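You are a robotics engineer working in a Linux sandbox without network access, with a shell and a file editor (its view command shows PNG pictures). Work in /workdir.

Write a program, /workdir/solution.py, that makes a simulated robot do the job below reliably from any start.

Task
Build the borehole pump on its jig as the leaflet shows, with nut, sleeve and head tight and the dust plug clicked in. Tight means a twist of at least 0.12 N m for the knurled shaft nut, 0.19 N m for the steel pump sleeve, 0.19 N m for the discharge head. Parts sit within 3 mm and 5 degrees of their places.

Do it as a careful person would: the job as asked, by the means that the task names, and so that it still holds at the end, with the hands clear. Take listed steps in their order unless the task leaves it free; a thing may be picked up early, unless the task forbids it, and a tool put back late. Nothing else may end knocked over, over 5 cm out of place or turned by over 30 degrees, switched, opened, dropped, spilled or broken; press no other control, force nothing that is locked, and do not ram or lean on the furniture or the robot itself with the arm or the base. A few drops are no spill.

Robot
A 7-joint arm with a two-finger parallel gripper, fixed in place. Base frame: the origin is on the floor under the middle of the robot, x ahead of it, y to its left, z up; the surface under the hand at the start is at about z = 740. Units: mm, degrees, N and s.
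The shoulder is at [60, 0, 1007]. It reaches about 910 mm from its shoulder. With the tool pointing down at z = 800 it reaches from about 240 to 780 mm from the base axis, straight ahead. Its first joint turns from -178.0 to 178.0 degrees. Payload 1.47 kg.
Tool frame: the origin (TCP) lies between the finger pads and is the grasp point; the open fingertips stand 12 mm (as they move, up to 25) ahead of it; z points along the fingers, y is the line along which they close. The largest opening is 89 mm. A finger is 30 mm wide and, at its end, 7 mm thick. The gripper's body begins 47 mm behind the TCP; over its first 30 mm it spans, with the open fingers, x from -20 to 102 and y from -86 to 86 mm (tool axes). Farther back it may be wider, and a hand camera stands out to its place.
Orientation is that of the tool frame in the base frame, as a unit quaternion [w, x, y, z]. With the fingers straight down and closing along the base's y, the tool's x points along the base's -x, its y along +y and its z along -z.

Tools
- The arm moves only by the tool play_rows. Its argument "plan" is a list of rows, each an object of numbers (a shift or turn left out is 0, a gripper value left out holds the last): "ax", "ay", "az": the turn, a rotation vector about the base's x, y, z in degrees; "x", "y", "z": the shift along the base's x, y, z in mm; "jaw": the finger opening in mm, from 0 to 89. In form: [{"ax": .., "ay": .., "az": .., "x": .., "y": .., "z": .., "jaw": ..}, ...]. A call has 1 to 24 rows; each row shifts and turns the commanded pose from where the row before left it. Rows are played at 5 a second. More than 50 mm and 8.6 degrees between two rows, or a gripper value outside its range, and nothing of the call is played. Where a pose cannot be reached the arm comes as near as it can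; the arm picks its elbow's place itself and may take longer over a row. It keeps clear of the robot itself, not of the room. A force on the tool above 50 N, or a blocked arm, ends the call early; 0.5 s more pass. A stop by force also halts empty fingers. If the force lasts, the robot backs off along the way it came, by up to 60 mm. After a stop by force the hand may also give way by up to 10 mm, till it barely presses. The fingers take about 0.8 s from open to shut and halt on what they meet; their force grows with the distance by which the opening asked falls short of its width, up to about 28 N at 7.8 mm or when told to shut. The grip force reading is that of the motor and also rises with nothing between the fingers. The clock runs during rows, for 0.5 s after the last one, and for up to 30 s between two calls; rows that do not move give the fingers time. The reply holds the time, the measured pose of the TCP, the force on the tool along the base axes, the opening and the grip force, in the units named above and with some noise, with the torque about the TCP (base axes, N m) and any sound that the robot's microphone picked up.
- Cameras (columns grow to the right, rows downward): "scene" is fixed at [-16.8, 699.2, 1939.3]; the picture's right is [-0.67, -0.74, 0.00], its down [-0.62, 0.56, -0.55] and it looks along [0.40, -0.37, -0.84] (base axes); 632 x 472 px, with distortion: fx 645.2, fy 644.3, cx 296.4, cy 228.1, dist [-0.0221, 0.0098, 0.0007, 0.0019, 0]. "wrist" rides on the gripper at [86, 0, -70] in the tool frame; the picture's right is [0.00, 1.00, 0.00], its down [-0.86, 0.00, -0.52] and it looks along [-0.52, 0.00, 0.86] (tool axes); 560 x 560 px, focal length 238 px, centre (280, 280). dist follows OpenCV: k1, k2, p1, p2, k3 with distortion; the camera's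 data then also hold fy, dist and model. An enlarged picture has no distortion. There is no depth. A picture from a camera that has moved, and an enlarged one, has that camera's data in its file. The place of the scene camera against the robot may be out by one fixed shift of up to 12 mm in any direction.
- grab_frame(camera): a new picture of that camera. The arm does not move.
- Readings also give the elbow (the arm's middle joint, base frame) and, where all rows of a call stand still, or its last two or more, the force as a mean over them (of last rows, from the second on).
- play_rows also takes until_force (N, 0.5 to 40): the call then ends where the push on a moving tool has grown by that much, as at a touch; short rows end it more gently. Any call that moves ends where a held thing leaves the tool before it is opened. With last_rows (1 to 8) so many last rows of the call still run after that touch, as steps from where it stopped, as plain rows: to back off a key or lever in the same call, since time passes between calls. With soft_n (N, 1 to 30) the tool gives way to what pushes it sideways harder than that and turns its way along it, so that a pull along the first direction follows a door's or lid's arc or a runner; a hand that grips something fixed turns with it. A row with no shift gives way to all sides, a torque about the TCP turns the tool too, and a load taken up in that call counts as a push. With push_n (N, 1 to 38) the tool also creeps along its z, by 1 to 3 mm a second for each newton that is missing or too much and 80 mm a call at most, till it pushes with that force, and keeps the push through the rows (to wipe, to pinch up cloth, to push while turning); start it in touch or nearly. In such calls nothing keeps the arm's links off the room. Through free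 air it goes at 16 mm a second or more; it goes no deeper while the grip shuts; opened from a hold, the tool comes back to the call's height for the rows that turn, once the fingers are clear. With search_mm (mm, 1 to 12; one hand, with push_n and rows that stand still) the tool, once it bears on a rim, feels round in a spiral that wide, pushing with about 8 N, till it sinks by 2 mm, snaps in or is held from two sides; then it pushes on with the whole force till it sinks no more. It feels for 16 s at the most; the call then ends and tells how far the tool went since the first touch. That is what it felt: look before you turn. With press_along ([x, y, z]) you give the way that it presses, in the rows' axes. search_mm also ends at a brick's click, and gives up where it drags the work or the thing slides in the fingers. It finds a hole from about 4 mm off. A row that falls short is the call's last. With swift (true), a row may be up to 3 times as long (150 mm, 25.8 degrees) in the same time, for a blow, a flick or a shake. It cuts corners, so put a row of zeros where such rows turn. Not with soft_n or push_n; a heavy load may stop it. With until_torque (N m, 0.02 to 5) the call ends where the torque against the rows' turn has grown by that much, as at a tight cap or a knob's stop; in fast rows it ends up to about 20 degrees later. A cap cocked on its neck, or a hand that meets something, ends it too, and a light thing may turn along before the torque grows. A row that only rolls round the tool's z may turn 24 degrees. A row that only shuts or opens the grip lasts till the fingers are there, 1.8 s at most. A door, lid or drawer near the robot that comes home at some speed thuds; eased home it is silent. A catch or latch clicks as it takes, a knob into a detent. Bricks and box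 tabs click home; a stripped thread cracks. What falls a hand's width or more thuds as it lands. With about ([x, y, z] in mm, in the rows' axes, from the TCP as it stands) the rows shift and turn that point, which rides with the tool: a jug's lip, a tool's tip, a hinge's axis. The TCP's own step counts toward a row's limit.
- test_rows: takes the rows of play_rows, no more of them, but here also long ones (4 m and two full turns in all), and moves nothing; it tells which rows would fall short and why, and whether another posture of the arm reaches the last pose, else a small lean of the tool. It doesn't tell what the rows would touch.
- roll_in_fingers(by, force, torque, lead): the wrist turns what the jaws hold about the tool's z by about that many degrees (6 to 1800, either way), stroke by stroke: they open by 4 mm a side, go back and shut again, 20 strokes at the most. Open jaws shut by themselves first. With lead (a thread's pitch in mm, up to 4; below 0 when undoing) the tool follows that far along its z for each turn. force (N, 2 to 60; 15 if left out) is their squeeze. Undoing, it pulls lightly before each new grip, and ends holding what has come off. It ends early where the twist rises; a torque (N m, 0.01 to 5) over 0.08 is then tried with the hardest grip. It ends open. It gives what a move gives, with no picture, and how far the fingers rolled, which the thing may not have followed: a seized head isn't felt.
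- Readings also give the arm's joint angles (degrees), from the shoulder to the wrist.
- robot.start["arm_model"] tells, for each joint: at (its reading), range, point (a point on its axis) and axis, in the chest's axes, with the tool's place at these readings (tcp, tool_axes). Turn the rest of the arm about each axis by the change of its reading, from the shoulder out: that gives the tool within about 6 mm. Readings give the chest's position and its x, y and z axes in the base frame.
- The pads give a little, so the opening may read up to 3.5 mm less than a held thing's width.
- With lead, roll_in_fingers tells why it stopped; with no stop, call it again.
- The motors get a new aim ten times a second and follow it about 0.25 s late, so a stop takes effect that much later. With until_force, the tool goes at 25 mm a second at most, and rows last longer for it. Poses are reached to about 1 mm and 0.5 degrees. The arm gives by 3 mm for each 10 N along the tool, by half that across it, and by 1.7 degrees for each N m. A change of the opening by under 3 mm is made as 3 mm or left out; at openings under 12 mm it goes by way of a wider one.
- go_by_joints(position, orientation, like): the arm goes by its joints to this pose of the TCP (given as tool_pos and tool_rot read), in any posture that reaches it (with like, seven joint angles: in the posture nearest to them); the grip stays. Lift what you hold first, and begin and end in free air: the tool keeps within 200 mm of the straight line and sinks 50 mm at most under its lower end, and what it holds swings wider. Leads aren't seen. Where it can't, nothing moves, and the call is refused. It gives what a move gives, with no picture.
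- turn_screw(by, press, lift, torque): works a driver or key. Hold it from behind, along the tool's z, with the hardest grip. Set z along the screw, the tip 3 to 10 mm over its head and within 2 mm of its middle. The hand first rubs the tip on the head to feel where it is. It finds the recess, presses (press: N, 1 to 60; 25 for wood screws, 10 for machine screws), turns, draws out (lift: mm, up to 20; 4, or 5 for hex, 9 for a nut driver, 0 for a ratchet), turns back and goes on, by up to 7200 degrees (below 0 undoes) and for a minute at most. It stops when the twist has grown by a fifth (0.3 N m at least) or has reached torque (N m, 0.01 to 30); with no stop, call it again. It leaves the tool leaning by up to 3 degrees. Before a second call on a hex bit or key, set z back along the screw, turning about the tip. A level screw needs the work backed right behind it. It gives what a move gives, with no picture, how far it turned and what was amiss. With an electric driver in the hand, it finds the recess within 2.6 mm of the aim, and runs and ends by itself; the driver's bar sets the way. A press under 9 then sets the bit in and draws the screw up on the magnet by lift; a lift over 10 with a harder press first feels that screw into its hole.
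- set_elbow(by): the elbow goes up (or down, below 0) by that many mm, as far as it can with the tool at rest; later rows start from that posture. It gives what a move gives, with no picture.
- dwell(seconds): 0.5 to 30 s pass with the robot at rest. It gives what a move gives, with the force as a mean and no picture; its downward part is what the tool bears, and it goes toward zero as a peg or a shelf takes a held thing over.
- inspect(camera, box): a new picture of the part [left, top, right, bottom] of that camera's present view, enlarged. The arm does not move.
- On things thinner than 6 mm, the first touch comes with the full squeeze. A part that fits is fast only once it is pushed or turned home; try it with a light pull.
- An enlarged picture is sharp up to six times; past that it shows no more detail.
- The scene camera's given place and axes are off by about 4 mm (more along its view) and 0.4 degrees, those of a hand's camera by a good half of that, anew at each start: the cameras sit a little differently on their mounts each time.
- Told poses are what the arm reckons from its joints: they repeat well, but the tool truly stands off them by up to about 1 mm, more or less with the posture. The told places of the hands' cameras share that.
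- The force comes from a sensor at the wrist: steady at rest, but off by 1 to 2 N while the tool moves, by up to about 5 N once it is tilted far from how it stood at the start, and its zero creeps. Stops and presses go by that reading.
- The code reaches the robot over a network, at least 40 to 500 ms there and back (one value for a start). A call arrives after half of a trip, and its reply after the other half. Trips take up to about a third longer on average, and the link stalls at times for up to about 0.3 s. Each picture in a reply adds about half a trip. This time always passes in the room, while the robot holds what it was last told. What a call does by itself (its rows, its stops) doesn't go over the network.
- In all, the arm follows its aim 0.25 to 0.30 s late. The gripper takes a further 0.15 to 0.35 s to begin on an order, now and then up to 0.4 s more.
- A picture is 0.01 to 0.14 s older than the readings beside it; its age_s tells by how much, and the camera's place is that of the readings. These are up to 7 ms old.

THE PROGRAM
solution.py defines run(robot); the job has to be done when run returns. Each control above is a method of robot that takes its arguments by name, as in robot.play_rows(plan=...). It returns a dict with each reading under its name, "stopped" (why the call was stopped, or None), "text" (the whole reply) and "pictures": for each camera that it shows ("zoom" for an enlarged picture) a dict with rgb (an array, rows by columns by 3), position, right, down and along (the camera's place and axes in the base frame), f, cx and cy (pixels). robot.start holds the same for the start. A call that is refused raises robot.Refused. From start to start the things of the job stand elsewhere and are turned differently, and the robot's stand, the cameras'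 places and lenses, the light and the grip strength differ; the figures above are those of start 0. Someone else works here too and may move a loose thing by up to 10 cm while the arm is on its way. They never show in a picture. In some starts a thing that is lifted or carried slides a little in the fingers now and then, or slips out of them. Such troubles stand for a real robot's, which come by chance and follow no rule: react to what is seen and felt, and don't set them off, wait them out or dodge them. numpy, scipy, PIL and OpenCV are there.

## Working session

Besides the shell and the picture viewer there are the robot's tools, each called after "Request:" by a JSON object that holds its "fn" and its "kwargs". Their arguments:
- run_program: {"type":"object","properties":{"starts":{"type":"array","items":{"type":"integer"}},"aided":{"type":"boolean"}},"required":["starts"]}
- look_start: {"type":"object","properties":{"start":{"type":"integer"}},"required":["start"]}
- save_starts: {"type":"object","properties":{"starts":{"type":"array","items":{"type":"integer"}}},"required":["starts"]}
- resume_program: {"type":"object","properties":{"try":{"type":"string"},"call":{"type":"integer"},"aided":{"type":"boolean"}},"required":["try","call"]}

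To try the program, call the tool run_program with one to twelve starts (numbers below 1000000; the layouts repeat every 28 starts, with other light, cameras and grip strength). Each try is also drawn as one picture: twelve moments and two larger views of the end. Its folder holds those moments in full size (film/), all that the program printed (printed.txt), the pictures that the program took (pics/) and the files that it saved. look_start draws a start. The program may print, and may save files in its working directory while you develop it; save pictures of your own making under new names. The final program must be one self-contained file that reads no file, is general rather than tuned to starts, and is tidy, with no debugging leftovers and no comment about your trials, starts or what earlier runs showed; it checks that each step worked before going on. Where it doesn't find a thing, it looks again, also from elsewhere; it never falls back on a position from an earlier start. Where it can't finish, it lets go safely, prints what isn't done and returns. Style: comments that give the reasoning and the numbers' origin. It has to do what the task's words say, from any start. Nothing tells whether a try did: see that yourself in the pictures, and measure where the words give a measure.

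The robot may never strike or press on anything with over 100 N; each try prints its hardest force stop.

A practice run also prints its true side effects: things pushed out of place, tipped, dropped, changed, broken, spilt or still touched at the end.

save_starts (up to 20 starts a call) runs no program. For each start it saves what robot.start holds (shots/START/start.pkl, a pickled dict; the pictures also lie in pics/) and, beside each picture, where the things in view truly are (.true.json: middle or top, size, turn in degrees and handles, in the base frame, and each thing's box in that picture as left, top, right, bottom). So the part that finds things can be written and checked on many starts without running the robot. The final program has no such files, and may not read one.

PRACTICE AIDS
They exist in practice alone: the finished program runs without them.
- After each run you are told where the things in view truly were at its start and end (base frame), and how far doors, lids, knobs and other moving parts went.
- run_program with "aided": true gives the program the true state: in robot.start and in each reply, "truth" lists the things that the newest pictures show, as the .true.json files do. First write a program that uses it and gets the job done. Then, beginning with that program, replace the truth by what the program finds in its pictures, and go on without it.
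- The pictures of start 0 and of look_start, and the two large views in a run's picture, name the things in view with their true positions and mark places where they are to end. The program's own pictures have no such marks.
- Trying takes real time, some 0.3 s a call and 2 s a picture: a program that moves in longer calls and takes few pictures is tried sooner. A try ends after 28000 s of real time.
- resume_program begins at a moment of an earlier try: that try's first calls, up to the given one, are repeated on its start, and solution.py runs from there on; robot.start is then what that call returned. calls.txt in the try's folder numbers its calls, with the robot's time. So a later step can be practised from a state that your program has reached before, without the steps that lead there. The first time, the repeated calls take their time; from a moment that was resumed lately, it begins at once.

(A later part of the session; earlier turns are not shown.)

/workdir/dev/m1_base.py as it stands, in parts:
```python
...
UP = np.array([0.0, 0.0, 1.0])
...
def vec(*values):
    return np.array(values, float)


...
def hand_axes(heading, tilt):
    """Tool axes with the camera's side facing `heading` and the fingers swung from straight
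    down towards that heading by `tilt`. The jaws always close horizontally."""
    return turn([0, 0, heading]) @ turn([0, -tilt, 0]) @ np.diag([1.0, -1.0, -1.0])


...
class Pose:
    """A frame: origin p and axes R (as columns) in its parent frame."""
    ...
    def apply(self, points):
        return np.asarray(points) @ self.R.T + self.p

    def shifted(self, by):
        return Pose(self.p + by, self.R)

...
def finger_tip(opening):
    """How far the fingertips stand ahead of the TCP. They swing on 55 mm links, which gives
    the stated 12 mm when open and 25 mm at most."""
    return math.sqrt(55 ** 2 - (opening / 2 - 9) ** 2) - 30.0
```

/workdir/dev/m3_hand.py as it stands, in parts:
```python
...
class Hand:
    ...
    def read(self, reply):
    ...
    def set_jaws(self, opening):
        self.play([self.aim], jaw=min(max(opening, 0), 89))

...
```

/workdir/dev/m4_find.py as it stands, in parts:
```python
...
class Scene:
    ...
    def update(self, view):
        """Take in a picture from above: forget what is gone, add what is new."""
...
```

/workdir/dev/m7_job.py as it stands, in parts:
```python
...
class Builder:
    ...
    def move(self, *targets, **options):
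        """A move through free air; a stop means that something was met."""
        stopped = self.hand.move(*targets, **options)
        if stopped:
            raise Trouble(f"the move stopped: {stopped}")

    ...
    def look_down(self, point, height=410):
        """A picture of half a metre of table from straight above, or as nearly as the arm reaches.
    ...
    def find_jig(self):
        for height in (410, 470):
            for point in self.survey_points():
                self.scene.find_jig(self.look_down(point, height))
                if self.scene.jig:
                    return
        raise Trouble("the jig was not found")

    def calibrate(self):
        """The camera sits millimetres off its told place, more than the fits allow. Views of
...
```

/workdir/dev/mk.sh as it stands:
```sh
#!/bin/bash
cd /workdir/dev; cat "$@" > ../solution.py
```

```bash
cd /workdir/dev && cat m3_hand.py m4_find.py
```

```text
# --------------------------------------------------------------------------------------
# The arm and the hand
# --------------------------------------------------------------------------------------

SHOULDER = vec(60, 0, 1007)
STRAIGHT_DOWN = np.diag([1.0, -1.0, -1.0])
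# A posture far from the end stops and the singular ones, and how far each joint may leave it.
EASY_POSTURE = vec(0, 10, 0, 95, 0, 70, 0)
EASY_SPREAD = vec(45, 60, 45, 50, 70, 50, 110)


def azimuth_of(point):
    return heading_of(point - SHOULDER)


class Arm:
    """The arm's links for a batch of joint angles, from the model that the robot gives."""

    def __init__(self, start):
        model = start["arm_model"]
        chest = Pose(vec(*start["chest position"]), np.array(start["chest axes"]).T)
        self.at, self.limits = np.array(model["at"]), np.array(model["range"])
        self.points = chest.apply(model["point"])
        self.axes = np.array(model["axis"]) @ chest.R.T
        self.tool = chest * Pose(vec(*model["tcp"]), np.array(model["tool_axes"]).T)

    def forward(self, joints):
        """Each joint's point and axis, the TCP and the tool's axes."""
        rotation, shift = np.tile(np.eye(3), (len(joints), 1, 1)), np.zeros((len(joints), 3))
        points, axes = [], []
        for i in range(7):
            points.append(rotation @ self.points[i] + shift)
            axes.append(rotation @ self.axes[i])
            rotation = rotation @ turn(np.outer(joints[:, i] - self.at[i], self.axes[i]))
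            shift = points[-1] - rotation @ self.points[i]
        return (np.stack(points, 1), np.stack(axes, 1), rotation @ self.tool.p + shift,
                rotation @ self.tool.R)

    def solve(self, poses):
        """Joint angles for each pose with the elbow up, and how awkward they are (inf if the
        pose is out of reach). Damped least squares that leans towards an easy posture."""
        positions, rotations = np.array([t.p for t in poses]), np.array([t.R for t in poses])
        easy = np.tile(EASY_POSTURE, (len(poses), 1))
        easy[:, 0] = [azimuth_of(t.p) for t in poses]
        joints = easy.copy()
        joints[:, 6] = [-orientation_terms(t)[2] for t in poses]
        spread = np.radians(EASY_SPREAD)
        for lean in np.r_[np.full(25, 0.3), np.zeros(6)]:
            points, axes, tcp, tool = self.forward(joints)
            # Lengths are divided by 300 mm, a link's length, to weigh like angles.
            miss = np.c_[(positions - tcp) / 300,
                         np.radians(rotvec(rotations @ tool.transpose(0, 2, 1)))]
            columns = np.concatenate([np.cross(axes, tcp[:, None] - points) / 300, axes], 2)
            jacobian = columns.transpose(0, 2, 1) * spread
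            step = lean * (easy - joints) / EASY_SPREAD
            rest = miss[..., None] - jacobian @ step[..., None]
            step += (jacobian.transpose(0, 2, 1) @ np.linalg.solve(
                jacobian @ jacobian.transpose(0, 2, 1) + 1e-3 * np.eye(6), rest))[..., 0]
            step /= np.maximum(1, 2 * np.abs(step).max(1, keepdims=True))
            joints = np.clip(joints + step * EASY_SPREAD, self.limits[:, 0] + 12, self.limits[:, 1] - 12)
        awkward = np.sum(((joints - easy) / EASY_SPREAD) ** 2, 1)
        return joints, np.where(np.abs(miss).max(1) < 0.003, awkward, np.inf)


def orientation_terms(pose):
    """A hand's orientation, seen from the shoulder, as a twist about the vertical and a swing
    off it. Blending these two never winds the wrist through its end stop."""
    local = turn([0, 0, -azimuth_of(pose.p)]) @ pose.R
    swing = turn_onto(-UP, local[:, 2])
    return np.r_[rotvec(swing)[:2], heading_of((swing.T @ local)[:, 0])]


def blend(a, b, share):
    """A pose between a and b, on an arc round the shoulder."""
    def terms(pose):
        return np.r_[np.linalg.norm((pose.p - SHOULDER)[:2]), azimuth_of(pose.p), pose.p[2],
                     orientation_terms(pose)]
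    radius, azimuth, height, *swing, twist = terms(a) + share * (terms(b) - terms(a))
    position = vec(*SHOULDER[:2], height) + radius * level(azimuth)
    return Pose(position, turn([0, 0, azimuth]) @ turn([*swing, 0]) @ turn([0, 0, twist]) @ STRAIGHT_DOWN)


def steps_between(a, b, stride):
    """Poses from a (left out) to b, at most `stride` mm and 8 degrees apart."""
    probes = [blend(a, b, share) for share in np.linspace(0, 1, 9)]
    longest = max(max(np.linalg.norm(q.p - p.p) / stride, np.linalg.norm(rotvec(q.R @ p.R.T)) / 8)
                  for p, q in zip(probes, probes[1:]))
    count = max(1, math.ceil(8 * longest - 1e-6))
    return [blend(a, b, (i + 1) / count) for i in range(count)]


class Hand:
    """Moves the tool by absolute poses and takes wrist pictures."""

    def __init__(self, robot):
        self.robot = robot
        self.mount = Pose(np.zeros(3))
        self.read(robot.start)
        self.aim = self.pose

    def read(self, reply):
        w, x, y, z = reply["tool_rot"]
        self.pose = Pose(vec(*reply["tool_pos"]), Rotation.from_quat([x, y, z, w]).as_matrix())
        self.joints = vec(*reply["joint angles"])
        self.opening = reply["gripper_width"]
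        self.force = vec(*reply["ft_force"])
        self.reply = reply
        return reply

    def play(self, poses, jaw=None, **options):
        """Play one row for each pose. Returns why the motion stopped early, or None."""
        for first in range(0, len(poses), 24):
            rows = []
            for pose in poses[first:first + 24]:
                values = np.r_[pose.p - self.aim.p, rotvec(pose.R @ self.aim.R.T)]
                values = np.round(values, 1)
                rows.append(dict(zip(("x", "y", "z", "ax", "ay", "az"), values.tolist())))
                self.aim = Pose(self.aim.p + values[:3], turn(values[3:]) @ self.aim.R)
            if jaw is not None:
                rows[0]["jaw"] = float(jaw)
            self.read(self.robot.play_rows(plan=rows, **options))
            if self.reply["stopped"]:
                self.aim = self.pose
                return self.reply["stopped"]
        return None

    def move(self, *targets, stride=40, **options):
        poses = [self.aim]
        for target in targets:
            poses += steps_between(poses[-1], target, stride)
        return self.play(poses[1:], **options)

    def swing(self, target, joints):
        """Go to a pose by the joints, which also settles the elbow."""
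        x, y, z, w = Rotation.from_matrix(target.R).as_quat().tolist()
        self.read(self.robot.go_by_joints(position=target.p.tolist(), orientation=[w, x, y, z],
                                          like=joints.tolist()))
        self.aim = self.pose if self.reply["stopped"] else target

    def set_jaws(self, opening):
        self.play([self.aim], jaw=min(max(opening, 0), 89))

    def look(self, point=None, radius=None):
        """A wrist picture, enlarged to `radius` mm round a point if one is given."""
        if point is None:
            picture = self.robot.grab_frame(camera="wrist")["pictures"]["wrist"]
            return View(picture, self.mount, self.opening)
        x, y, depth = (self.pose * CAMERA * self.mount).inverse().apply(point)
        half = radius * WRIST_F * math.sqrt(x * x + y * y + depth * depth) / depth ** 2
        half = round(min(max(half, WRIST_SIZE / MAX_ZOOM / 2), WRIST_SIZE / 2))
        centre = np.clip(np.round(WRIST_SIZE / 2 + WRIST_F * vec(x, y) / depth), half, WRIST_SIZE - half)
        box = np.r_[centre - half, centre + half].astype(int).tolist()
        picture = self.robot.inspect(camera="wrist", box=box)["pictures"]["zoom"]
        return View(picture, self.mount, self.opening)


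# --------------------------------------------------------------------------------------
# Finding things on the green table
# --------------------------------------------------------------------------------------

# How each kind looks from above, as means and spreads of: its blob's width and length (mm),
# the share of the blob that is solid, and its brightness, redness and blueness as log
# ratios to the table. Brass and steel spread widely because they mirror the lamp.
LOOKS = {
    "screen": ((63, 66, 0.4, 0.0, 0.18, 0.11), (3, 5, 0.12, 0.3, 0.08, 0.06)),
    "bowl": ((56, 59, 0.9, 0.04, 0.27, 0.16), (3, 5, 0.08, 0.12, 0.06, 0.05)),
    "impeller": ((46, 47, 1.0, 0.37, 0.32, 0.03), (3, 4, 0.08, 0.15, 0.07, 0.07)),
    "diffuser": ((55, 58, 0.9, -0.63, 0.28, 0.15), (3, 5, 0.08, 0.22, 0.06, 0.05)),
    "nut": ((24, 27, 1.0, 0.25, 0.31, -0.15), (2.5, 4, 0.1, 0.35, 0.12, 0.22)),
    "seat": ((57, 61, 1.0, 0.48, 0.3, 0.12), (3, 5, 0.08, 0.15, 0.07, 0.05)),
    "poppet": ((29, 31, 1.0, -0.18, -0.1, 0.55), (3, 4, 0.1, 0.15, 0.12, 0.12)),
    "sleeve": ((62, 152, 0.8, 0.05, 0.23, 0.12), (9, 12, 0.2, 0.3, 0.08, 0.06)),
    "head": ((62, 65, 0.97, 0.25, 0.37, -0.3), (3, 5, 0.1, 0.3, 0.12, 0.2)),
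    "plug": ((37, 39, 1.0, -0.33, 1.0, 0.1), (3, 4, 0.08, 0.25, 0.3, 0.08)),
}
PLATE = vec(50, 60, 8)      # half length, half width and thickness of the jig's blue plate
GRID = 5.0                  # mm, cells of the table map
GRID_ORIGIN, GRID_SHAPE = vec(0, -1000), (260, 400)


@dataclass(eq=False)
class Thing:
    """Something loose on the table. An "unknown" one is only known by its blob's size."""
    kind: str
    pose: Pose
    score: float = 0.0
    size: tuple = (0.0, 0.0)

    @property
    def middle(self):
        return self.pose.p + self.pose.axis * HEIGHT.get(self.kind, 0) / 2


def table_tint(view):
    """The picture as log ratios to the table's colour, which cancels light and colour cast."""
    logs = np.log(cv2.GaussianBlur(view.rgb.astype(np.float32), (0, 0), 0.8) + 6)
    green = logs[..., 1] - (logs[..., 0] + logs[..., 2]) / 2
    return logs - np.median(logs[green >= 0.6 * np.percentile(green, 90)], axis=0)


def foreign_pixels(tint):
    """Pixels that are not bare table: off its hue, or on an edge, since steel mirrors green.
    A grey thing is off by 0.3, and the table's own mottling stays under half the limits."""
    hue = np.hypot(tint[..., 0] - tint[..., 1], tint[..., 2] - tint[..., 1])
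    edges = cv2.morphologyEx(tint[..., 1], cv2.MORPH_GRADIENT, np.ones((3, 3), np.uint8))
    return (hue > 0.2) | (edges > 0.22)


def grown(mask, pixels):
    return cv2.dilate(mask.astype(np.uint8), np.ones((2 * pixels + 1,) * 2, np.uint8)) > 0


def box_corners(low, high):
    return np.stack(np.meshgrid(*zip(low, high)), -1).reshape(-1, 3)


def silhouette(view, solids):
    """The pixels that some convex solids, each given by its corners, cover."""
    mask = np.zeros(view.rgb.shape[:2], np.uint8)
    for corners in solids:
        pixels = np.clip(view.project(corners), -2e4, 2e4)
        cv2.fillConvexPoly(mask, cv2.convexHull(np.round(pixels).astype(np.int32)), 1)
    return mask > 0


def rectangle_round(view, mask, height):
    """Middle, width, length and heading of the smallest rectangle round a mask's pixels."""
    hull = cv2.convexHull(np.argwhere(mask)[:, ::-1].astype(np.int32))
    outline = view.on_plane(hull, height)[:, :2].astype(np.float32)
    middle, (a, b), heading = cv2.minAreaRect(outline)
    return vec(*middle, TABLE), min(a, b), max(a, b), heading + (90 if b > a else 0)


def lying(kind, middle, heading):
    """The pose of a part that lies on its side with its axis along `heading`."""
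    axes = turn([0, 0, heading]) @ turn([0, 90, 0])
    return Pose(vec(*middle[:2], TABLE + RADIUS[kind]) - axes[:, 2] * HEIGHT[kind] / 2, axes)


def table_freedoms(pose):
    """How a part can move on the table: one that lies can also swivel."""
    swivel = [] if lean_of(pose.axis) < 10 else [3 * UP]
    return freedoms_of(shifts=[vec(3, 0, 0), vec(0, 3, 0)], turns=swivel)


def identify(view, tint, foreign, blob):
    """The part that a blob shows, by its looks and then by its edges; None for a stain."""
    middle, width, length, heading = rectangle_round(view, blob, TABLE + 12)
    colour = np.median(tint[blob], 0) - np.median(tint[grown(blob, 15) & ~foreign], 0)
    hull = cv2.convexHull(np.argwhere(blob).astype(np.int32))
    looks = vec(width, length, blob.sum() / max(cv2.contourArea(hull), 1), colour[1],
                colour[0] - colour[1], colour[2] - colour[1])
    if width < 8 or math.hypot(*looks[4:]) < 0.1:
        return None
    best = Thing("unknown", Pose(middle, turn([0, 0, heading])), 0.0, (length, width))
    for kind, (mean, spread) in LOOKS.items():
        oddness = np.sum(((looks - mean) / spread) ** 2)
        if oddness < 16:
            lies = kind == "sleeve"
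            height = RADIUS[kind] if lies else HEIGHT[kind] * 0.45
            middle = rectangle_round(view, blob, TABLE + height)[0]
            guess = lying(kind, middle, heading) if lies else Pose(middle)
            pose, score = fit_part(view, kind, [guess], table_freedoms(guess), 6)
            score += 0.3 - 0.02 * oddness
            if score > max(best.score, 0.4):
                best = Thing(kind, pose, score)
    return best


class Scene:
    """What is known of the table: the jig, the loose things, the leaflet and bare places."""

    def __init__(self):
        self.jig = None
        self.fitted = []        # (kind, pose) of the parts on the jig
        self.things = []
        self.bare = np.zeros(GRID_SHAPE, bool)
        self.paper = np.zeros(GRID_SHAPE, bool)
        cells = np.indices(GRID_SHAPE).transpose(1, 2, 0) * GRID + GRID_ORIGIN
        self.cells = np.dstack([cells, np.full(GRID_SHAPE, TABLE)])

    def pump_top(self):
        return max([TABLE + 43] + [pose.p[2] + HEIGHT[kind] for kind, pose in self.fitted])

    def jig_solids(self):
        """The plate, the pump and the shaft, each 2 mm oversize for blur and the camera's error."""
        def column(radius, top):
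            return np.r_[ring(radius, PLATE[2], 16), ring(radius, top, 16)]
        solids = (box_corners(-PLATE * (1, 1, 0) - 2, PLATE + 2),
                  column(32.5, self.pump_top() - TABLE), column(9, HEIGHT["jig"] + 2))
        return [self.jig.apply(corners) for corners in solids]

    def find_jig(self, view):
        """The jig's plate is a dark blue rectangle in a blob far smaller than the leaflet."""
        tint = table_tint(view)
        count, labels = cv2.connectedComponents(foreign_pixels(tint).astype(np.uint8))
        blue = (tint[..., 2] - tint[..., 1] > 0.22) & (tint[..., 2] - tint[..., 0] > 0.06)
        blue = cv2.morphologyEx(blue.astype(np.uint8), cv2.MORPH_OPEN, np.ones((5, 5), np.uint8)) > 0
        for label in range(1, count):
            blob = labels == label
            if (blob & blue).sum() > max(2000, 0.25 * blob.sum()):
                middle, width, length, heading = rectangle_round(view, blob & blue, TABLE + PLATE[2])
                if max(abs(width - 2 * PLATE[0]), abs(length - 2 * PLATE[1])) < 10:
                    self.jig = Pose(middle, turn([0, 0, wrap(heading - 90, 180)]))

    def update(self, view):
        """Take in a picture from above: forget what is gone, add what is new."""
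        tint = table_tint(view)
        foreign = foreign_pixels(tint)
        hand = silhouette(view, [view.tool.apply(box_corners(low - 2, high + 2))
                                 for low, high in hand_boxes(view.opening)[:7]])
        jig = silhouette(view, self.jig_solids() if self.jig else [])
        unseen = np.pad(hand[2:-2, 2:-2], 2, constant_values=True)
        bare = ~foreign & ~unseen & ~jig
        self.bare |= self.mapped(view, bare)
        self.things = [thing for thing in self.things if not self.gone(view, bare, thing)]
        loose = foreign & ~hand & ~jig
        count, labels, stats, _ = cv2.connectedComponentsWithStats(grown(loose, 1).astype(np.uint8))
        for label in np.flatnonzero(stats[1:, cv2.CC_STAT_AREA] > 100) + 1:
            blob = (labels == label) & loose
            paper = blob & (tint[..., 1] > 0.15)
            if blob.sum() > 12000 and np.mean(tint[blob][:, 1] > 0.15) > 0.4 \
                    and rectangle_round(view, paper, TABLE)[1] > 90:
                self.paper |= self.mapped(view, paper)
            elif not (grown(blob, 2) & unseen).any():
                self.add(identify(view, tint, foreign, blob))

    def mapped(self, view, mask):
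        """A picture's mask on the table map."""
        pixels = view.project(self.cells).astype(np.float32)
        return cv2.remap(mask.astype(np.uint8), pixels[..., 0], pixels[..., 1], cv2.INTER_NEAREST) > 0

    @staticmethod
    def gone(view, bare, thing):
        """Whether bare table shows where a good share of a thing's upper edge should be."""
        if thing.kind == "unknown":
            points = thing.pose.apply(ring(thing.size[1] / 4, 10, 24))
        elif lean_of(thing.pose.axis) > 10:
            points = thing.pose.apply(np.outer(np.linspace(0.1, 0.9, 24) * HEIGHT[thing.kind], UP))
        else:
            points = thing.pose.apply(ring(*max(OUTLINE[thing.kind]), 24))
        pixels = np.clip(np.round(view.project(points)).astype(int), 0, WRIST_SIZE - 1)
        return np.mean(~grown(~bare, 3)[pixels[:, 1], pixels[:, 0]]) > 0.4

    def add(self, new):
        """Of two sightings at one place the later one counts, unless it is clearly poorer."""
        if new is None:
            return
        rivals = [old for old in self.things
                  if np.linalg.norm((old.middle - new.middle)[:2])
                  < 0.8 * max(RADIUS.get(old.kind, 20), RADIUS.get(new.kind, 20))]
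        if all(new.score >= old.score - (0.1 if old.kind == new.kind else 0) for old in rivals):
            self.things = [old for old in self.things if old not in rivals] + [new]

    def leaflet_foot(self):
        """The two ends of the leaflet's front edge: the longest side of its footprint that
        faces the robot. Its picture covers more table than it stands on, so bare cells carve it."""
        footprint = cv2.morphologyEx((self.paper & ~self.bare).astype(np.uint8), cv2.MORPH_OPEN,
                                     np.ones((2, 2), np.uint8)) > 0
        if footprint.sum() < 50:
            return None
        hull = cv2.convexHull(self.cells[footprint][:, :2].astype(np.float32))
        corners = cv2.approxPolyDP(hull, 1.5 * GRID, True)[:, 0].astype(float)
        ends = np.stack([corners, np.roll(corners, -1, axis=0)], 1)
        return max(ends, key=lambda e: np.dot(unit(e[0] - SHOULDER[:2]), (e[0] - e[1])[::-1] * (1, -1)))
```

```bash
cd /workdir/dev && cat m5_plan.py m6_cal.py m7_job.py p3.py
```

```text
# --------------------------------------------------------------------------------------
# Keeping clear of things
# --------------------------------------------------------------------------------------

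AMPLE = 40.0        # mm; more room than this is not told apart


@dataclass
class Block:
    """An obstacle: a column on a rectangle of half sizes `half`, widened by `rounding`.
    Fingers pass a `fitting` one by design, so only the rest of the hand has to avoid it."""
    foot: Pose
    top: float
    half: tuple = (0.0, 0.0)
    rounding: float = 0.0
    fitting: bool = False

    def distance(self, points):
        outside = np.abs((points - self.foot.p) @ self.foot.R[:, :2]) - self.half
        beside = np.linalg.norm(np.maximum(outside, 0), axis=1) + np.minimum(outside.max(1), 0) \
            - self.rounding
        above = points[:, 2] - self.top
        return np.where((beside > 0) & (above > 0), np.hypot(beside, above), np.maximum(beside, above))


def block_of(thing):
    foot = Pose(vec(*thing.middle[:2], TABLE))
    if thing.kind == "unknown":
        # Nothing here is taller than it is long.
        return Block(thing.pose, TABLE + min(thing.size[0], 62), np.divide(thing.size, 2))
    radius, height = RADIUS[thing.kind], HEIGHT[thing.kind]
    if abs(thing.pose.axis[2]) > 0.9:
        return Block(foot, TABLE + height, rounding=radius)
    return Block(Pose(foot.p, turn([0, 0, heading_of(thing.pose.axis)])), TABLE + 2 * radius,
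                 (height / 2, radius))


def blocks_of(scene, without=None):
    """Everything on the table as obstacles."""
    blocks = [block_of(thing) for thing in scene.things if thing is not without]
    if scene.jig:
        blocks += [Block(scene.jig, TABLE + BOLT_TOP, PLATE[:2]),
                   Block(scene.jig, scene.pump_top(), rounding=30.5),
                   Block(scene.jig, TABLE + HEIGHT["jig"], rounding=7)]
    ends = scene.leaflet_foot()
    if ends is not None:
        # The leaflet is 270 mm high and leans back by 33 degrees; these steps enclose it.
        along = ends[1] - ends[0]
        edge = Pose(vec(*ends.mean(0), TABLE), turn([0, 0, heading_of(along) - 90]))
        back = np.sign(edge.R[:, 0] @ (edge.p - SHOULDER))
        for step in range(8):
            depth = 340 - 20 * step
            blocks.append(Block(edge * Pose(vec(back * (335 - depth / 2), 0, 0)), TABLE + 35 * (step + 1),
                                (depth / 2, np.linalg.norm(along) / 2 + 15)))
    return blocks


@lru_cache(maxsize=None)
def hand_points(opening):
    """Points on the hand's surface, the room each needs, and which belong to the fingers."""
    points, is_finger = [], []
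    for index, (low, high) in enumerate(hand_boxes(opening)):
        spacing = 7 if index < 4 else 14
        grid = np.stack(np.meshgrid(*(np.linspace(a, b, math.ceil((b - a) / spacing) + 1)
                                      for a, b in zip(low, high))), -1).reshape(-1, 3)
        points.append(grid[np.any((grid == low) | (grid == high), axis=1)])
        is_finger += [index < 4] * len(points[-1])
    # The fingers' shape is known to a millimetre or two, the rest of the hand less well.
    return np.concatenate(points), np.where(is_finger, 2.0, 6.0), np.array(is_finger)


def room_for(arm, joints, opening, blocks, load=None):
    """For each posture, the least spare room of the hand, the forearm and a held part."""
    links, axes, tcp, tool = arm.forward(joints)
    local, needed, is_finger = hand_points(round(opening))
    if load is not None:
        local, needed = np.r_[local, load], np.r_[needed, np.full(len(load), 2.0)]
        is_finger = np.r_[is_finger, np.ones(len(load), bool)]
    # Wrist and forearm are under 100 mm thick: a chain of balls, with 10 mm to spare.
    balls = [tcp - tool[:, :, 2] * back for back in (165, 205, 247)] \
        + [links[:, 4] - axes[:, 4] * back for back in range(0, 340, 45)]
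    points = np.concatenate([local @ tool.transpose(0, 2, 1) + tcp[:, None], np.stack(balls, 1)], 1)
    needed, is_finger = np.r_[needed, np.full(len(balls), 60.0)], np.r_[is_finger, [False] * len(balls)]
    lowest = points[..., 2] - needed
    room = np.minimum(np.where(is_finger, lowest + 1, lowest) - TABLE + AMPLE * is_finger, AMPLE)
    room[is_finger & (points[..., 2] < TABLE + 1.5)] = -1
    for block in blocks:
        reach = math.hypot(*block.half) + block.rounding + AMPLE + needed
        near = (lowest < block.top + AMPLE) & (np.abs(points[..., 0] - block.foot.p[0]) < reach) \
            & (np.abs(points[..., 1] - block.foot.p[1]) < reach) & ~(is_finger & block.fitting)
        room[near] = np.minimum(room[near], block.distance(points[near]) - needed[np.nonzero(near)[1]])
    return room.min(1)


def rate(arm, poses, opening, blocks, lift):
    """The cost of working at each pose, coming down from `lift` mm above; inf if it can't be."""
    joints, awkward = arm.solve(poses + [pose.shifted(lift * UP) for pose in poses])
    cost = np.maximum(awkward[:len(poses)], awkward[len(poses):])
    reached = np.isfinite(cost)
    if reached.any():
        room = room_for(arm, joints[:len(poses)][reached], opening, blocks)
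        cost[reached] += np.where(room > 0, 12 * np.exp(-np.maximum(room, 0) / 5), np.inf)
    return cost


def route(arm, start, start_joints, goal, opening, blocks, load):
    """A way from one pose to another: up, across in short swings of the joints, and down.

    Returns the poses at the height of travel with their joint angles, for the lowest height
    that leaves ample room, or None. Far poses are drawn in where the arm can't rise over them."""
    def raised(pose, height):
        trials = [Pose(vec(*pose.p[:2], max(pose.p[2], height)) - inward * level(azimuth_of(pose.p)),
                       pose.R) for inward in range(0, 200, 25)]
        awkward = arm.solve(trials)[1]
        return trials[np.argmin(awkward + np.arange(len(trials)))] if np.isfinite(awkward).any() else None

    best, best_room = None, 5.0
    for height in (900, 960, 1010, 1060, 1110, 1160):
        first = start if start.p[2] >= height else raised(start, height)
        last = goal if goal.p[2] >= height else raised(goal, height)
        if first is None or last is None:
            continue
        # Swings this short keep the tool well within the bounds that go_by_joints accepts.
        count = math.ceil(max(np.linalg.norm(last.p - first.p) / 420, 1e-9,
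                              abs(orientation_terms(last)[2] - orientation_terms(first)[2]) / 110))
        stops = [blend(first, last, i / count) for i in range(count + 1)]
        ramps = [blend(low, high, share) for low, high in ((start, first), (goal, last))
                 for share in (0.25, 0.5, 0.75) if low is not high]
        joints, awkward = arm.solve(stops + ramps)
        if first is start:
            joints[0], awkward[0] = start_joints, 0
        if not np.isfinite(awkward).all():
            continue
        swings = np.concatenate([np.linspace(a, b, 12) for a, b in zip(joints, joints[1:count + 1])])
        room = room_for(arm, np.r_[swings, joints[count + 1:]], opening, blocks, load)
        if np.all(room[len(swings):] > 0) and room[:len(swings)].min() > best_room:
            best, best_room = (stops, joints[:count + 1]), room[:len(swings)].min()
            if best_room > AMPLE - 5:
                break
    return best


# --------------------------------------------------------------------------------------
# Calibrating the wrist camera on the jig
# --------------------------------------------------------------------------------------

def match_jig(view, jig):
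    """Model points of the jig with the picture's edge (pixel, normal, weight) for each."""
    points, tangents = visible_edges(view, "jig", jig)
    pose, _ = slide_to_edges(view, jig, points, tangents, 5)
    # Any rigid change may be needed to lie on the picture; the bundle decides what it means.
    freedoms = freedoms_of(shifts=np.eye(3) * 2, turns=np.diag([0.5, 0.5, 1.0]))
    pose = refine(view, pose, points, tangents, freedoms, float(points[:, 2].mean()))
    pixels, normals = edge_normals(view, pose.apply(points), tangents @ pose.R.T)
    found, weight = nearest_edges(*edge_strength(view, pixels, normals, 5), np.zeros(len(points)), 1.3)
    return points, pixels + normals * found[:, None], normals, weight


def jig_pose(terms):
    return Pose(terms[:3], turn([0, 0, terms[3]]))


def adjust_bundle(views, matches, jig):
    """The camera mount and the jig's pose that explain all views best, and the error in mm."""
    def misfits(terms):
        mount, pose = mount_pose(terms[:6]), jig_pose(terms[6:])
        for view, (points, pixels, normals, weight) in zip(views, matches):
            view.camera = view.told * mount
            world = pose.apply(points)
            size = np.linalg.norm(world - view.camera.p, axis=1) / view.f
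            yield np.sum((view.project(world) - pixels) * normals, 1) * size, weight / (weight.sum() + 20)

    def residuals(terms):
        # A view counts like a dozen independent edges good to 0.3 mm, the arm's own error.
        # The priors are the mount's stated errors and the table's height.
        priors = np.r_[terms[:3] / (2.5, 2.5, 5), terms[3:6] / 0.5, (terms[8] - TABLE) / 1.5]
        return np.concatenate([miss * np.sqrt(12 * share) / 0.3 for miss, share in misfits(terms)]
                              + [priors])

    terms = least_squares(residuals, np.r_[np.zeros(6), jig.p, heading_of(jig.R[:, 0])]).x
    errors = [math.sqrt(np.sum(miss ** 2 * share)) for miss, share in misfits(terms)]
    return mount_pose(terms[:6]), jig_pose(terms[6:]), np.array(errors)


# --------------------------------------------------------------------------------------
# The job
# --------------------------------------------------------------------------------------

class Trouble(Exception):
    """A step went wrong, in a way that another attempt may mend."""


# Where the camera hovers to survey the table: (distance from the shoulder, azimuth).
SURVEY = [(560, 0), (560, 22), (560, -22), (560, -48), (360, -45), (360, 0), (360, 45), (560, 48),
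          (740, 48), (740, 26), (740, 4), (740, -20), (740, -44)]
# Views of the jig for calibration: (heading off the azimuth, tilt, TCP height over the shaft).
JIG_VIEWS = [(0, 20, 150), (100, 25, 90), (-100, 25, 90), (-120, 0, 45), (0, 0, 45), (120, 0, 45),
             (100, 47, 50), (50, 47, 50), (-50, 47, 50), (-100, 47, 50)]


class Builder:
    def __init__(self, robot):
        self.robot = robot
        self.arm, self.hand, self.scene = Arm(robot.start), Hand(robot), Scene()
        self.held = None        # (kind, pose in the tool frame) of the part in the fingers

    # Moving about

    def load_points(self):
        if self.held is None:
            return None
        kind, pose = self.held
        return pose.apply(np.concatenate([ring(RADIUS[kind], height, 16)
                                          for height in np.linspace(0, HEIGHT[kind], 4)]))

    def move(self, *targets, **options):
        """A move through free air; a stop means that something was met."""
        stopped = self.hand.move(*targets, **options)
        if stopped:
            raise Trouble(f"the move stopped: {stopped}")

    def travel(self, goal, without=None):
        way = route(self.arm, self.hand.aim, self.hand.joints, goal, self.hand.opening,
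                    blocks_of(self.scene, without), self.load_points())
        if way is None:
            raise Trouble("no free way")
        stops, joints = way
        if np.linalg.norm(stops[0].p - self.hand.aim.p) > 1:
            self.move(stops[0])
        for stop, posture in zip(stops[1:], joints[1:]):
            try:
                self.hand.swing(stop, posture)
            except self.robot.Refused:
                self.move(stop)
            if self.hand.reply["stopped"]:
                raise Trouble(f"the swing stopped: {self.hand.reply['stopped']}")
        if np.linalg.norm(goal.p - self.hand.aim.p) > 1:
            self.move(goal)

    # Looking

    def look_down(self, point, height=410):
        """A picture of half a metre of table from straight above, or as nearly as the arm reaches.
        The hand tilts by 15 degrees only, so that its fingers stay at the picture's rim."""
        azimuth = azimuth_of(point)
        radius = np.clip(np.linalg.norm((point - SHOULDER)[:2]), 340, 740)
        axes = hand_axes(azimuth, 15)
        camera = vec(*SHOULDER[:2], TABLE + height) + radius * level(azimuth)
        self.travel(Pose(camera - axes @ CAMERA.p, axes))
        return self.hand.look(vec(*point[:2], TABLE), 0.6 * height)

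    def survey_points(self):
        return [SHOULDER + radius * level(azimuth) for radius, azimuth in SURVEY]

    def find_jig(self):
        for height in (410, 470):
            for point in self.survey_points():
                self.scene.find_jig(self.look_down(point, height))
                if self.scene.jig:
                    return
        raise Trouble("the jig was not found")

    def calibrate(self):
        """The camera sits millimetres off its told place, more than the fits allow. Views of
        the jig from all round and from near and far give both its true mount and the jig."""
        views, matches = [], []
        for heading, tilt, height in JIG_VIEWS:
            jig = self.scene.jig
            tip = jig.p + HEIGHT["jig"] * UP
            self.travel(Pose(tip + height * UP, hand_axes(azimuth_of(tip) + heading, tilt)))
            for point, radius in ((jig.p + 20 * UP, 75), (tip - 8 * UP, 20))[:1 if height > 60 else 2]:
                views.append(self.hand.look(point, radius))
                matches.append(match_jig(views[-1], self.scene.jig))
                self.hand.mount, self.scene.jig, _ = adjust_bundle(views, matches, self.scene.jig)
        matches = [match_jig(view, self.scene.jig) for view in views]
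        self.hand.mount, self.scene.jig, errors = adjust_bundle(views, matches, self.scene.jig)
        print('cal', self.hand.mount.p, rotvec(self.hand.mount.R), self.scene.jig.p, heading_of(self.scene.jig.R[:, 0]), errors)  # DBG

    def survey(self):
        for point in [self.scene.jig.p] + self.survey_points()[1:]:
            self.scene.update(self.look_down(point))


import pickle,time,collections
np.set_printoptions(precision=2, suppress=True, linewidth=170)
def run(robot):
    b=Builder(robot); t=time.process_time(); b.find_jig(); b.calibrate(); print(b.hand.reply['t'],time.process_time()-t); b.survey(); sc=b.scene
    c=collections.Counter(th.kind for th in sc.things)
    print(len(sc.things),{k:n for k,n in c.items() if n!=(4 if k in('bowl','impeller','diffuser') else 1) or k=='unknown'},b.hand.reply['t'],time.process_time()-t)
    pickle.dump(dict(mount=(b.hand.mount.p,b.hand.mount.R),jig=(sc.jig.p,sc.jig.R),things=[(t.kind,t.pose.p,t.pose.R,t.score,t.size) for t in sc.things],bare=sc.bare,paper=sc.paper,start={k:v for k,v in robot.start.items() if k!='pictures'}),open('state.pkl','wb'))
```

```bash
cd /workdir && ls . runs runs/014_start28 start0/pics && cat runs/014_start28/printed.txt | head -30; cat dev/xlib.py | head -80
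```

```text
.:
dev
mont.py
pics
runs
shots
solution.py
start0

runs:
002_start2
003_start2
004_start2
005_start2
006_start2
007_start2
008_start2
009_start2
010_start2
011_start2
011_start28
011_start29
011_start31
011_start32
011_start33
012_start34
012_start35
012_start36
012_start37
012_start38
012_start39
012_start40
012_start41
013_start2
013_start34
014_start2
014_start28
014_start31
014_start37

runs/014_start28:
calls.txt
film
film.png
pics
printed.txt
solution.py
state.pkl

start0/pics:
000_scene.json
000_scene.png
000_wrist.json
000_wrist.png
cal [ 2.13 -0.35 -1.47] [-0.13  0.05  0.06] [594.56  49.65 736.91] 0.017830448585293947 [0.22 0.21 0.14 0.15 0.12 0.18 0.17 0.15 0.14 0.17 0.18 0.24 0.16 0.21 0.17 0.14 0.13]
40.7 1.9752774839999998
18 {} 68.0 4.27005284
import time, math, pickle
import numpy as np, cv2
from scipy.spatial.transform import Rotation as Rot
np.set_printoptions(precision=2, suppress=True, linewidth=170)
def q2R(q): return Rot.from_quat([q[1],q[2],q[3],q[0]]).as_matrix()
def R2q(R):
    q=Rot.from_matrix(R).as_quat(); return [float(q[3]),float(q[0]),float(q[1]),float(q[2])]
def rv(v): return Rot.from_rotvec(np.asarray(v,float),degrees=True).as_matrix()
def vr(R): return Rot.from_matrix(R).as_rotvec(degrees=True)
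DOWN=np.diag([-1.,1,-1])
def ori(yaw,tilt=0): return rv([0,0,yaw])@rv([0,-tilt,0])@DOWN
CAMP=np.array([86.,0,-70])
class Arm:
    def __init__(s,robot):
        s.r=robot; s.up(robot.start); s.jaw=89
    def up(s,r):
        s.last=r
        if 'tool_pos' in r:
            s.p=np.array(r['tool_pos'],float); s.R=q2R(r['tool_rot']); s.q=np.array(r['joint angles'])
        return r
    def show(s,tag=''):
        r=s.last
        print(tag,'t',r['t'],'p',s.p,'rot',vr(s.R@DOWN.T),'F',r['ft_force'],'T',r['wrist_torque'],'w',r['gripper_width'],'g',r['grasp_force'],'stop',r['stopped'],'q',s.q)
    def play(s,rows,**k):
        return s.up(s.r.play_rows(plan=rows,**k))
    def rows(s,d,w,step=40,ang=8,jaw=None):
        n=max(1,int(math.ceil(max(np.linalg.norm(d)/step,np.linalg.norm(w)/ang))))
        row=dict(x=d[0]/n,y=d[1]/n,z=d[2]/n,ax=w[0]/n,ay=w[1]/n,az=w[2]/n)
        row={k:float(v) for k,v in row.items()}
        if jaw is not None: row['jaw']=float(jaw)
        return [dict(row) for _ in range(n)]
    def go(s,p,R=None,step=40,jaw=None,**k):
        R=s.R if R is None else R
        rows=s.rows(np.asarray(p,float)-s.p,vr(R@s.R.T),step,jaw=jaw)
        for i in range(0,len(rows),24):
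            r=s.play(rows[i:i+24],**k)
            if r['stopped']: break
        return r
    def by(s,d,w=(0,0,0),step=40,ang=8,**k):
        return s.play(s.rows(np.asarray(d,float),np.asarray(w,float),step,ang),**k)
    def grip(s,j):
        return s.play([dict(jaw=float(j))])
    def pix(s,P):
        c=s.p+s.R@CAMP; v=s.R.T@(np.asarray(P,float)-c)
        x=v[1]; y=v@[-.8554,0,-.518]; z=v@[-.518,0,.8554]
        return 280+238.4*x/z,280+238.4*y/z,z
    def zoom(s,P,rad):
        u,v,z=s.pix(P); h=max(rad*238.4/z*math.sqrt(1+((u-280)**2+(v-280)**2)/238.4**2),46.7)
        b=[int(round(x)) for x in (u-h,v-h,u+h,v+h)]
        b=[min(max(x,0),560) for x in b]
        return s.r.inspect(camera='wrist',box=b)['pictures']['zoom']
    def aim(s,P,yaw,tilt,dist,**k):
        R=ori(yaw,tilt); al=R@np.array([-.518,0,.8554])
        return s.go(np.asarray(P,float)-al*dist-R@CAMP,R,**k)
def tip(w): return 12+math.sqrt(55**2-(w/2-8.985)**2)-42.04
def home(a,p=(450,0,1100),yaw=180):
    a.up(a.r.go_by_joints(position=list(p),orientation=R2q(ori(yaw)),like=[0,0,0,90,0,90,180-yaw]))
def exact(a,p,R=None,**k):
    a.go(p,R,**k); a.by([0,0,0]); a.go(p,R); 
def sz(a,P,rad):
    sc=a.r.start['pictures']['scene']
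    v=np.asarray(P)-sc['position']; z=v@sc['along']; u=sc['cx']+sc['f']*(v@sc['right'])/z; w=sc['cy']+sc['f']*(v@sc['down'])/z
    h=max(rad*sc['f']/z,39.4)
    a.r.inspect(camera='scene',box=[max(0,int(u-h*1.33)),max(0,int(w-h)),min(632,int(u+h*1.33)),min(472,int(w+h))])
```

View /workdir/start0/pics/000_scene.png

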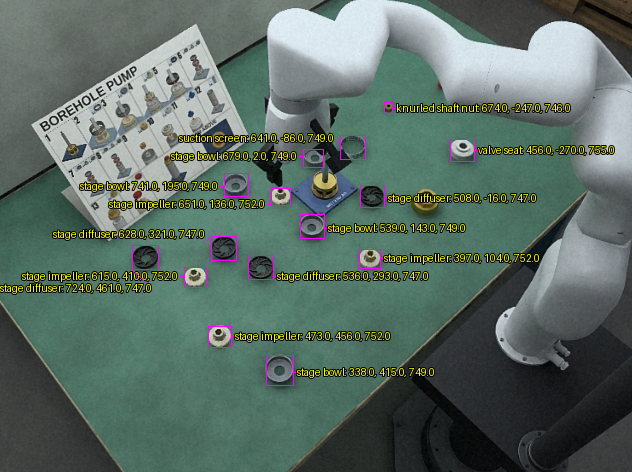

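```bash
cd /workdir/dev && cat > p4.py <<'EOF'
import pickle,time,collections
np.set_printoptions(precision=2, suppress=True, linewidth=170)
def run(robot):
    b=Builder(robot); b.find_jig(); b.calibrate(); h=b.hand; j=b.scene.jig
    b.scene.update(b.look_down(j.p))
    h.set_jaws(0)
    for name,xy,z in (('shaft',(0,0),898),('rim',(0,-26),782),('plate',(0,-48),748),('table',(0,-75),740),('shaft',(0,0),898)):
        p=j.apply(vec(*xy,0)); R=hand_axes(0,0)
        if name in('rim','plate'): R=hand_axes(-90,30) 
        tipv=R@vec(-15 if name in('rim','plate') else 0,0,finger_tip(0))
        goal=Pose(vec(p[0],p[1],z+8)-tipv,R)
        h.move(Pose(vec(*h.aim.p[:2],1000),h.aim.R),Pose(vec(*goal.p[:2],1000),R),goal)
        s=h.move(goal.shifted(-16*UP),stride=1.5,until_force=2)
        h.read(robot.dwell(seconds=1))
        print(name,s,(h.pose.p+h.pose.R@R.T@tipv),h.force,h.opening)
        h.move(h.aim.shifted(20*UP))
EOF
./mk.sh m[1-7]*.py p4.py
```

```text
(no output)
```

Request:
{"fn": "run_program", "kwargs": {"starts": [2]}}

```text
start 2: the program ran to its end; ended at 97 s after 60 calls; force stops 2, the hardest at 50 N; side effects: none; picture: runs/015_start2/film.png
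truly, at the start (base frame, mm): suction screen middle [436.0, -210.0, 749.0], turned -39.0 degrees; stage bowl middle [517.0, -71.0, 749.0], turned 144.0 degrees; stage impeller middle [753.0, 9.0, 752.0], turned 134.0 degrees; stage diffuser middle [603.0, 213.0, 747.0], turned 169.0 degrees; stage bowl middle [477.0, 23.0, 749.0], turned -27.0 degrees; stage impeller middle [572.0, 308.0, 752.0], turned -68.0 degrees; stage diffuser middle [618.0, 53.0, 747.0], turned 101.0 degrees; stage bowl middle [450.0, 443.0, 749.0], turned -63.0 degrees; stage impeller middle [365.0, 214.0, 752.0], turned 125.0 degrees; stage diffuser middle [757.0, 117.0, 747.0], turned -96.0 degrees; stage bowl middle [442.0, 119.0, 749.0], turned 103.0 degrees; stage impeller middle [457.0, 348.0, 752.0], turned 135.0 degrees; stage diffuser middle [685.0, 357.0, 747.0], turned 169.0 degrees; valve seat middle [599.0, -410.0, 755.0], turned 133.0 degrees; valve poppet middle [712.0, -398.0, 752.0], turned -169.0 degrees; knurled shaft nut middle [592.0, -188.0, 746.0], turned -10.0 degrees
truly, at the end (base frame, mm): suction screen middle [436.0, -210.0, 749.0], turned -39.0 degrees; stage bowl middle [517.0, -71.0, 749.0], turned 144.0 degrees; stage impeller middle [753.0, 9.0, 752.0], turned 134.0 degrees; stage diffuser middle [603.0, 213.0, 747.0], turned 169.0 degrees; stage bowl middle [477.0, 23.0, 749.0], turned -27.0 degrees; stage impeller middle [572.0, 308.0, 752.0], turned -68.0 degrees; stage diffuser middle [618.0, 53.0, 747.0], turned 101.0 degrees; stage bowl middle [450.0, 443.0, 749.0], turned -63.0 degrees; stage impeller middle [365.0, 214.0, 752.0], turned 125.0 degrees; stage diffuser middle [757.0, 117.0, 747.0], turned -96.0 degrees; stage bowl middle [442.0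, 119.0, 749.0], turned 103.0 degrees; stage impeller middle [457.0, 348.0, 752.0], turned 135.0 degrees; stage diffuser middle [685.0, 357.0, 747.0], turned 169.0 degrees; valve seat middle [599.0, -410.0, 755.0], turned 133.0 degrees; valve poppet middle [712.0, -398.0, 752.0], turned -169.0 degrees; knurled shaft nut middle [592.0, -188.0, 746.0], turned -10.0 degrees
cal [-1.37  0.04  1.69] [-0.17  0.06  0.24] [594.86 -49.33 737.29] -0.15799827507823555 [0.26 0.15 0.17 0.15 0.12 0.27 0.14 0.2  0.26 0.15 0.19 0.12 0.16 0.19 0.19 0.22 0.15]
shaft stopped in row 9: the force on the tool changed by as much as was asked; the commanded pose now lies on the row's line, as far along as the tool got [594.6  -49.7  897.14] [0.  0.  0.3] 0.0
rim stopped in row 3: the force on the tool changed by as much as was asked; the commanded pose now lies on the row's line, as far along as the tool got [596.95 -79.24 834.59] [-3.7  1.1  3.9] 0.0
plate stopped in row 1: the force on the tool changed by as much as was asked; the commanded pose now lies on the row's line, as far along as the tool got [ 597.93 -102.67  824.59] [ 0.2 -0.3  0.8] 0.0
table stopped in row 7: the force on the tool changed by as much as was asked; the commanded pose now lies on the row's line, as far along as the tool got [ 595.05 -124.6   740.14] [0.  0.2 0.5] 0.0
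shaft stopped in row 9: the force on the tool changed by as much as was asked; the commanded pose now lies on the row's line, as far along as the tool got [595.15 -49.15 897.24] [-0.1  0.2  0.3] 0.0
```

```bash
cd /workdir/dev && cat t7.py tv.py | head -80; ls ../runs/014_start28/pics | head -50; cat ../runs/014_start28/calls.txt | head -12
```

```text
from tv import *
import pickle
for m in ('m3_hand','m4_find','m5_plan','m6_cal'): exec(open('/workdir/dev/%s.py'%m).read())
run=sys.argv[1]
S=pickle.load(open(run+'/state.pkl','rb')); mount=Pose(*S['mount']); jig=Pose(*S['jig'])
fs=sorted(glob.glob(run+'/pics/*_zoom.png'))[-13-17:-13]
views=[View(loadpic(f),mount,89) for f in fs]
matches=[match_jig(v,jig) for v in views]
f0=[v.f for v in views]
def solve(zs,fs):
    def mis(t):
        mount, pose = mount_pose(t[:6]), jig_pose(t[6:])
        for view,f, (points, pixels, normals, weight) in zip(views,f0, matches):
            view.camera = view.told * mount; view.f=f*(1+t[10]/100)
            world = pose.apply(points)
            size = np.linalg.norm(world - view.camera.p, axis=1) / view.f
            yield np.sum((view.project(world) - pixels) * normals, 1) * size, weight / (weight.sum() + 20)
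    def res(t): return np.concatenate([m*np.sqrt(12*s)/.3 for m,s in mis(t)]+[t[:3]/10,t[3:6]/2,[(t[8]-TABLE)/zs,t[10]/fs]])
    r=least_squares(res,np.r_[np.zeros(6),jig.p,0,0]); print(zs,fs,r.x,r.cost, np.sqrt(np.diag(np.linalg.inv(r.jac.T@r.jac))))
for zs in (5,.01):
    for fs in (.001,3): solve(zs,fs)
for v,f in zip(views,f0): v.f=f; v.camera=v.told*mount
mont([draw(v,'jig',jig) for v in [views[i] for i in (0,3,4,5,6,9,10,12)]],'/tmp/a.png',4,.85)
import json,glob,sys,os
exec(open('/workdir/dev/m1_base.py').read()+open('/workdir/dev/m2_vision.py').read())
sys.path.insert(0,'/workdir'); from mont import mont
np.set_printoptions(precision=2, suppress=True, linewidth=170)
def loadpic(png):
    d=json.load(open(png[:-4]+'.json')); d['rgb']=cv2.imread(png)[:,:,::-1].copy(); return d
def pic(run,i): return loadpic(glob.glob('/workdir/runs/%03d_*/pics/%03d_*.png'%(run,i))[0])
K2=np.array([-1.8,.53,.69,-.19,.12,.89])
def draw(v,kind,pose,others=(),im=None):
    im=(255*(v.rgb[:,:,::-1]/255.)**.7).astype(np.uint8).copy() if im is None else im
    P,T=visible_edges(v,kind,pose,others)
    for u in v.project(pose.apply(P)): cv2.circle(im,(int(u[0]*16),int(u[1]*16)),20,(255,0,255),-1,cv2.LINE_AA,4)
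    return im
000_scene.json
000_scene.png
000_wrist.json
000_wrist.png
003_zoom.json
003_zoom.png
006_zoom.json
006_zoom.png
008_zoom.json
008_zoom.png
012_zoom.json
012_zoom.png
014_zoom.json
014_zoom.png
015_zoom.json
015_zoom.png
019_zoom.json
019_zoom.png
020_zoom.json
020_zoom.png
024_zoom.json
024_zoom.png
025_zoom.json
025_zoom.png
029_zoom.json
029_zoom.png
030_zoom.json
030_zoom.png
033_zoom.json
033_zoom.png
034_zoom.json
034_zoom.png
039_zoom.json
039_zoom.png
040_zoom.json
040_zoom.png
042_zoom.json
042_zoom.png
043_zoom.json
043_zoom.png
046_zoom.json
046_zoom.png
048_zoom.json
048_zoom.png
050_zoom.json
050_zoom.png
053_zoom.json
053_zoom.png
056_zoom.json
056_zoom.png
1 2.1 s go_by_joints
2 4.1 s go_by_joints
3 4.1 s inspect
4 5.2 s go_by_joints
5 5.2 s inspect
6 8.3 s go_by_joints
7 8.4 s inspect
8 11.5 s go_by_joints
9 14.6 s go_by_joints
10 14.6 s inspect
11 15.9 s go_by_joints
12 16.0 s inspect
```

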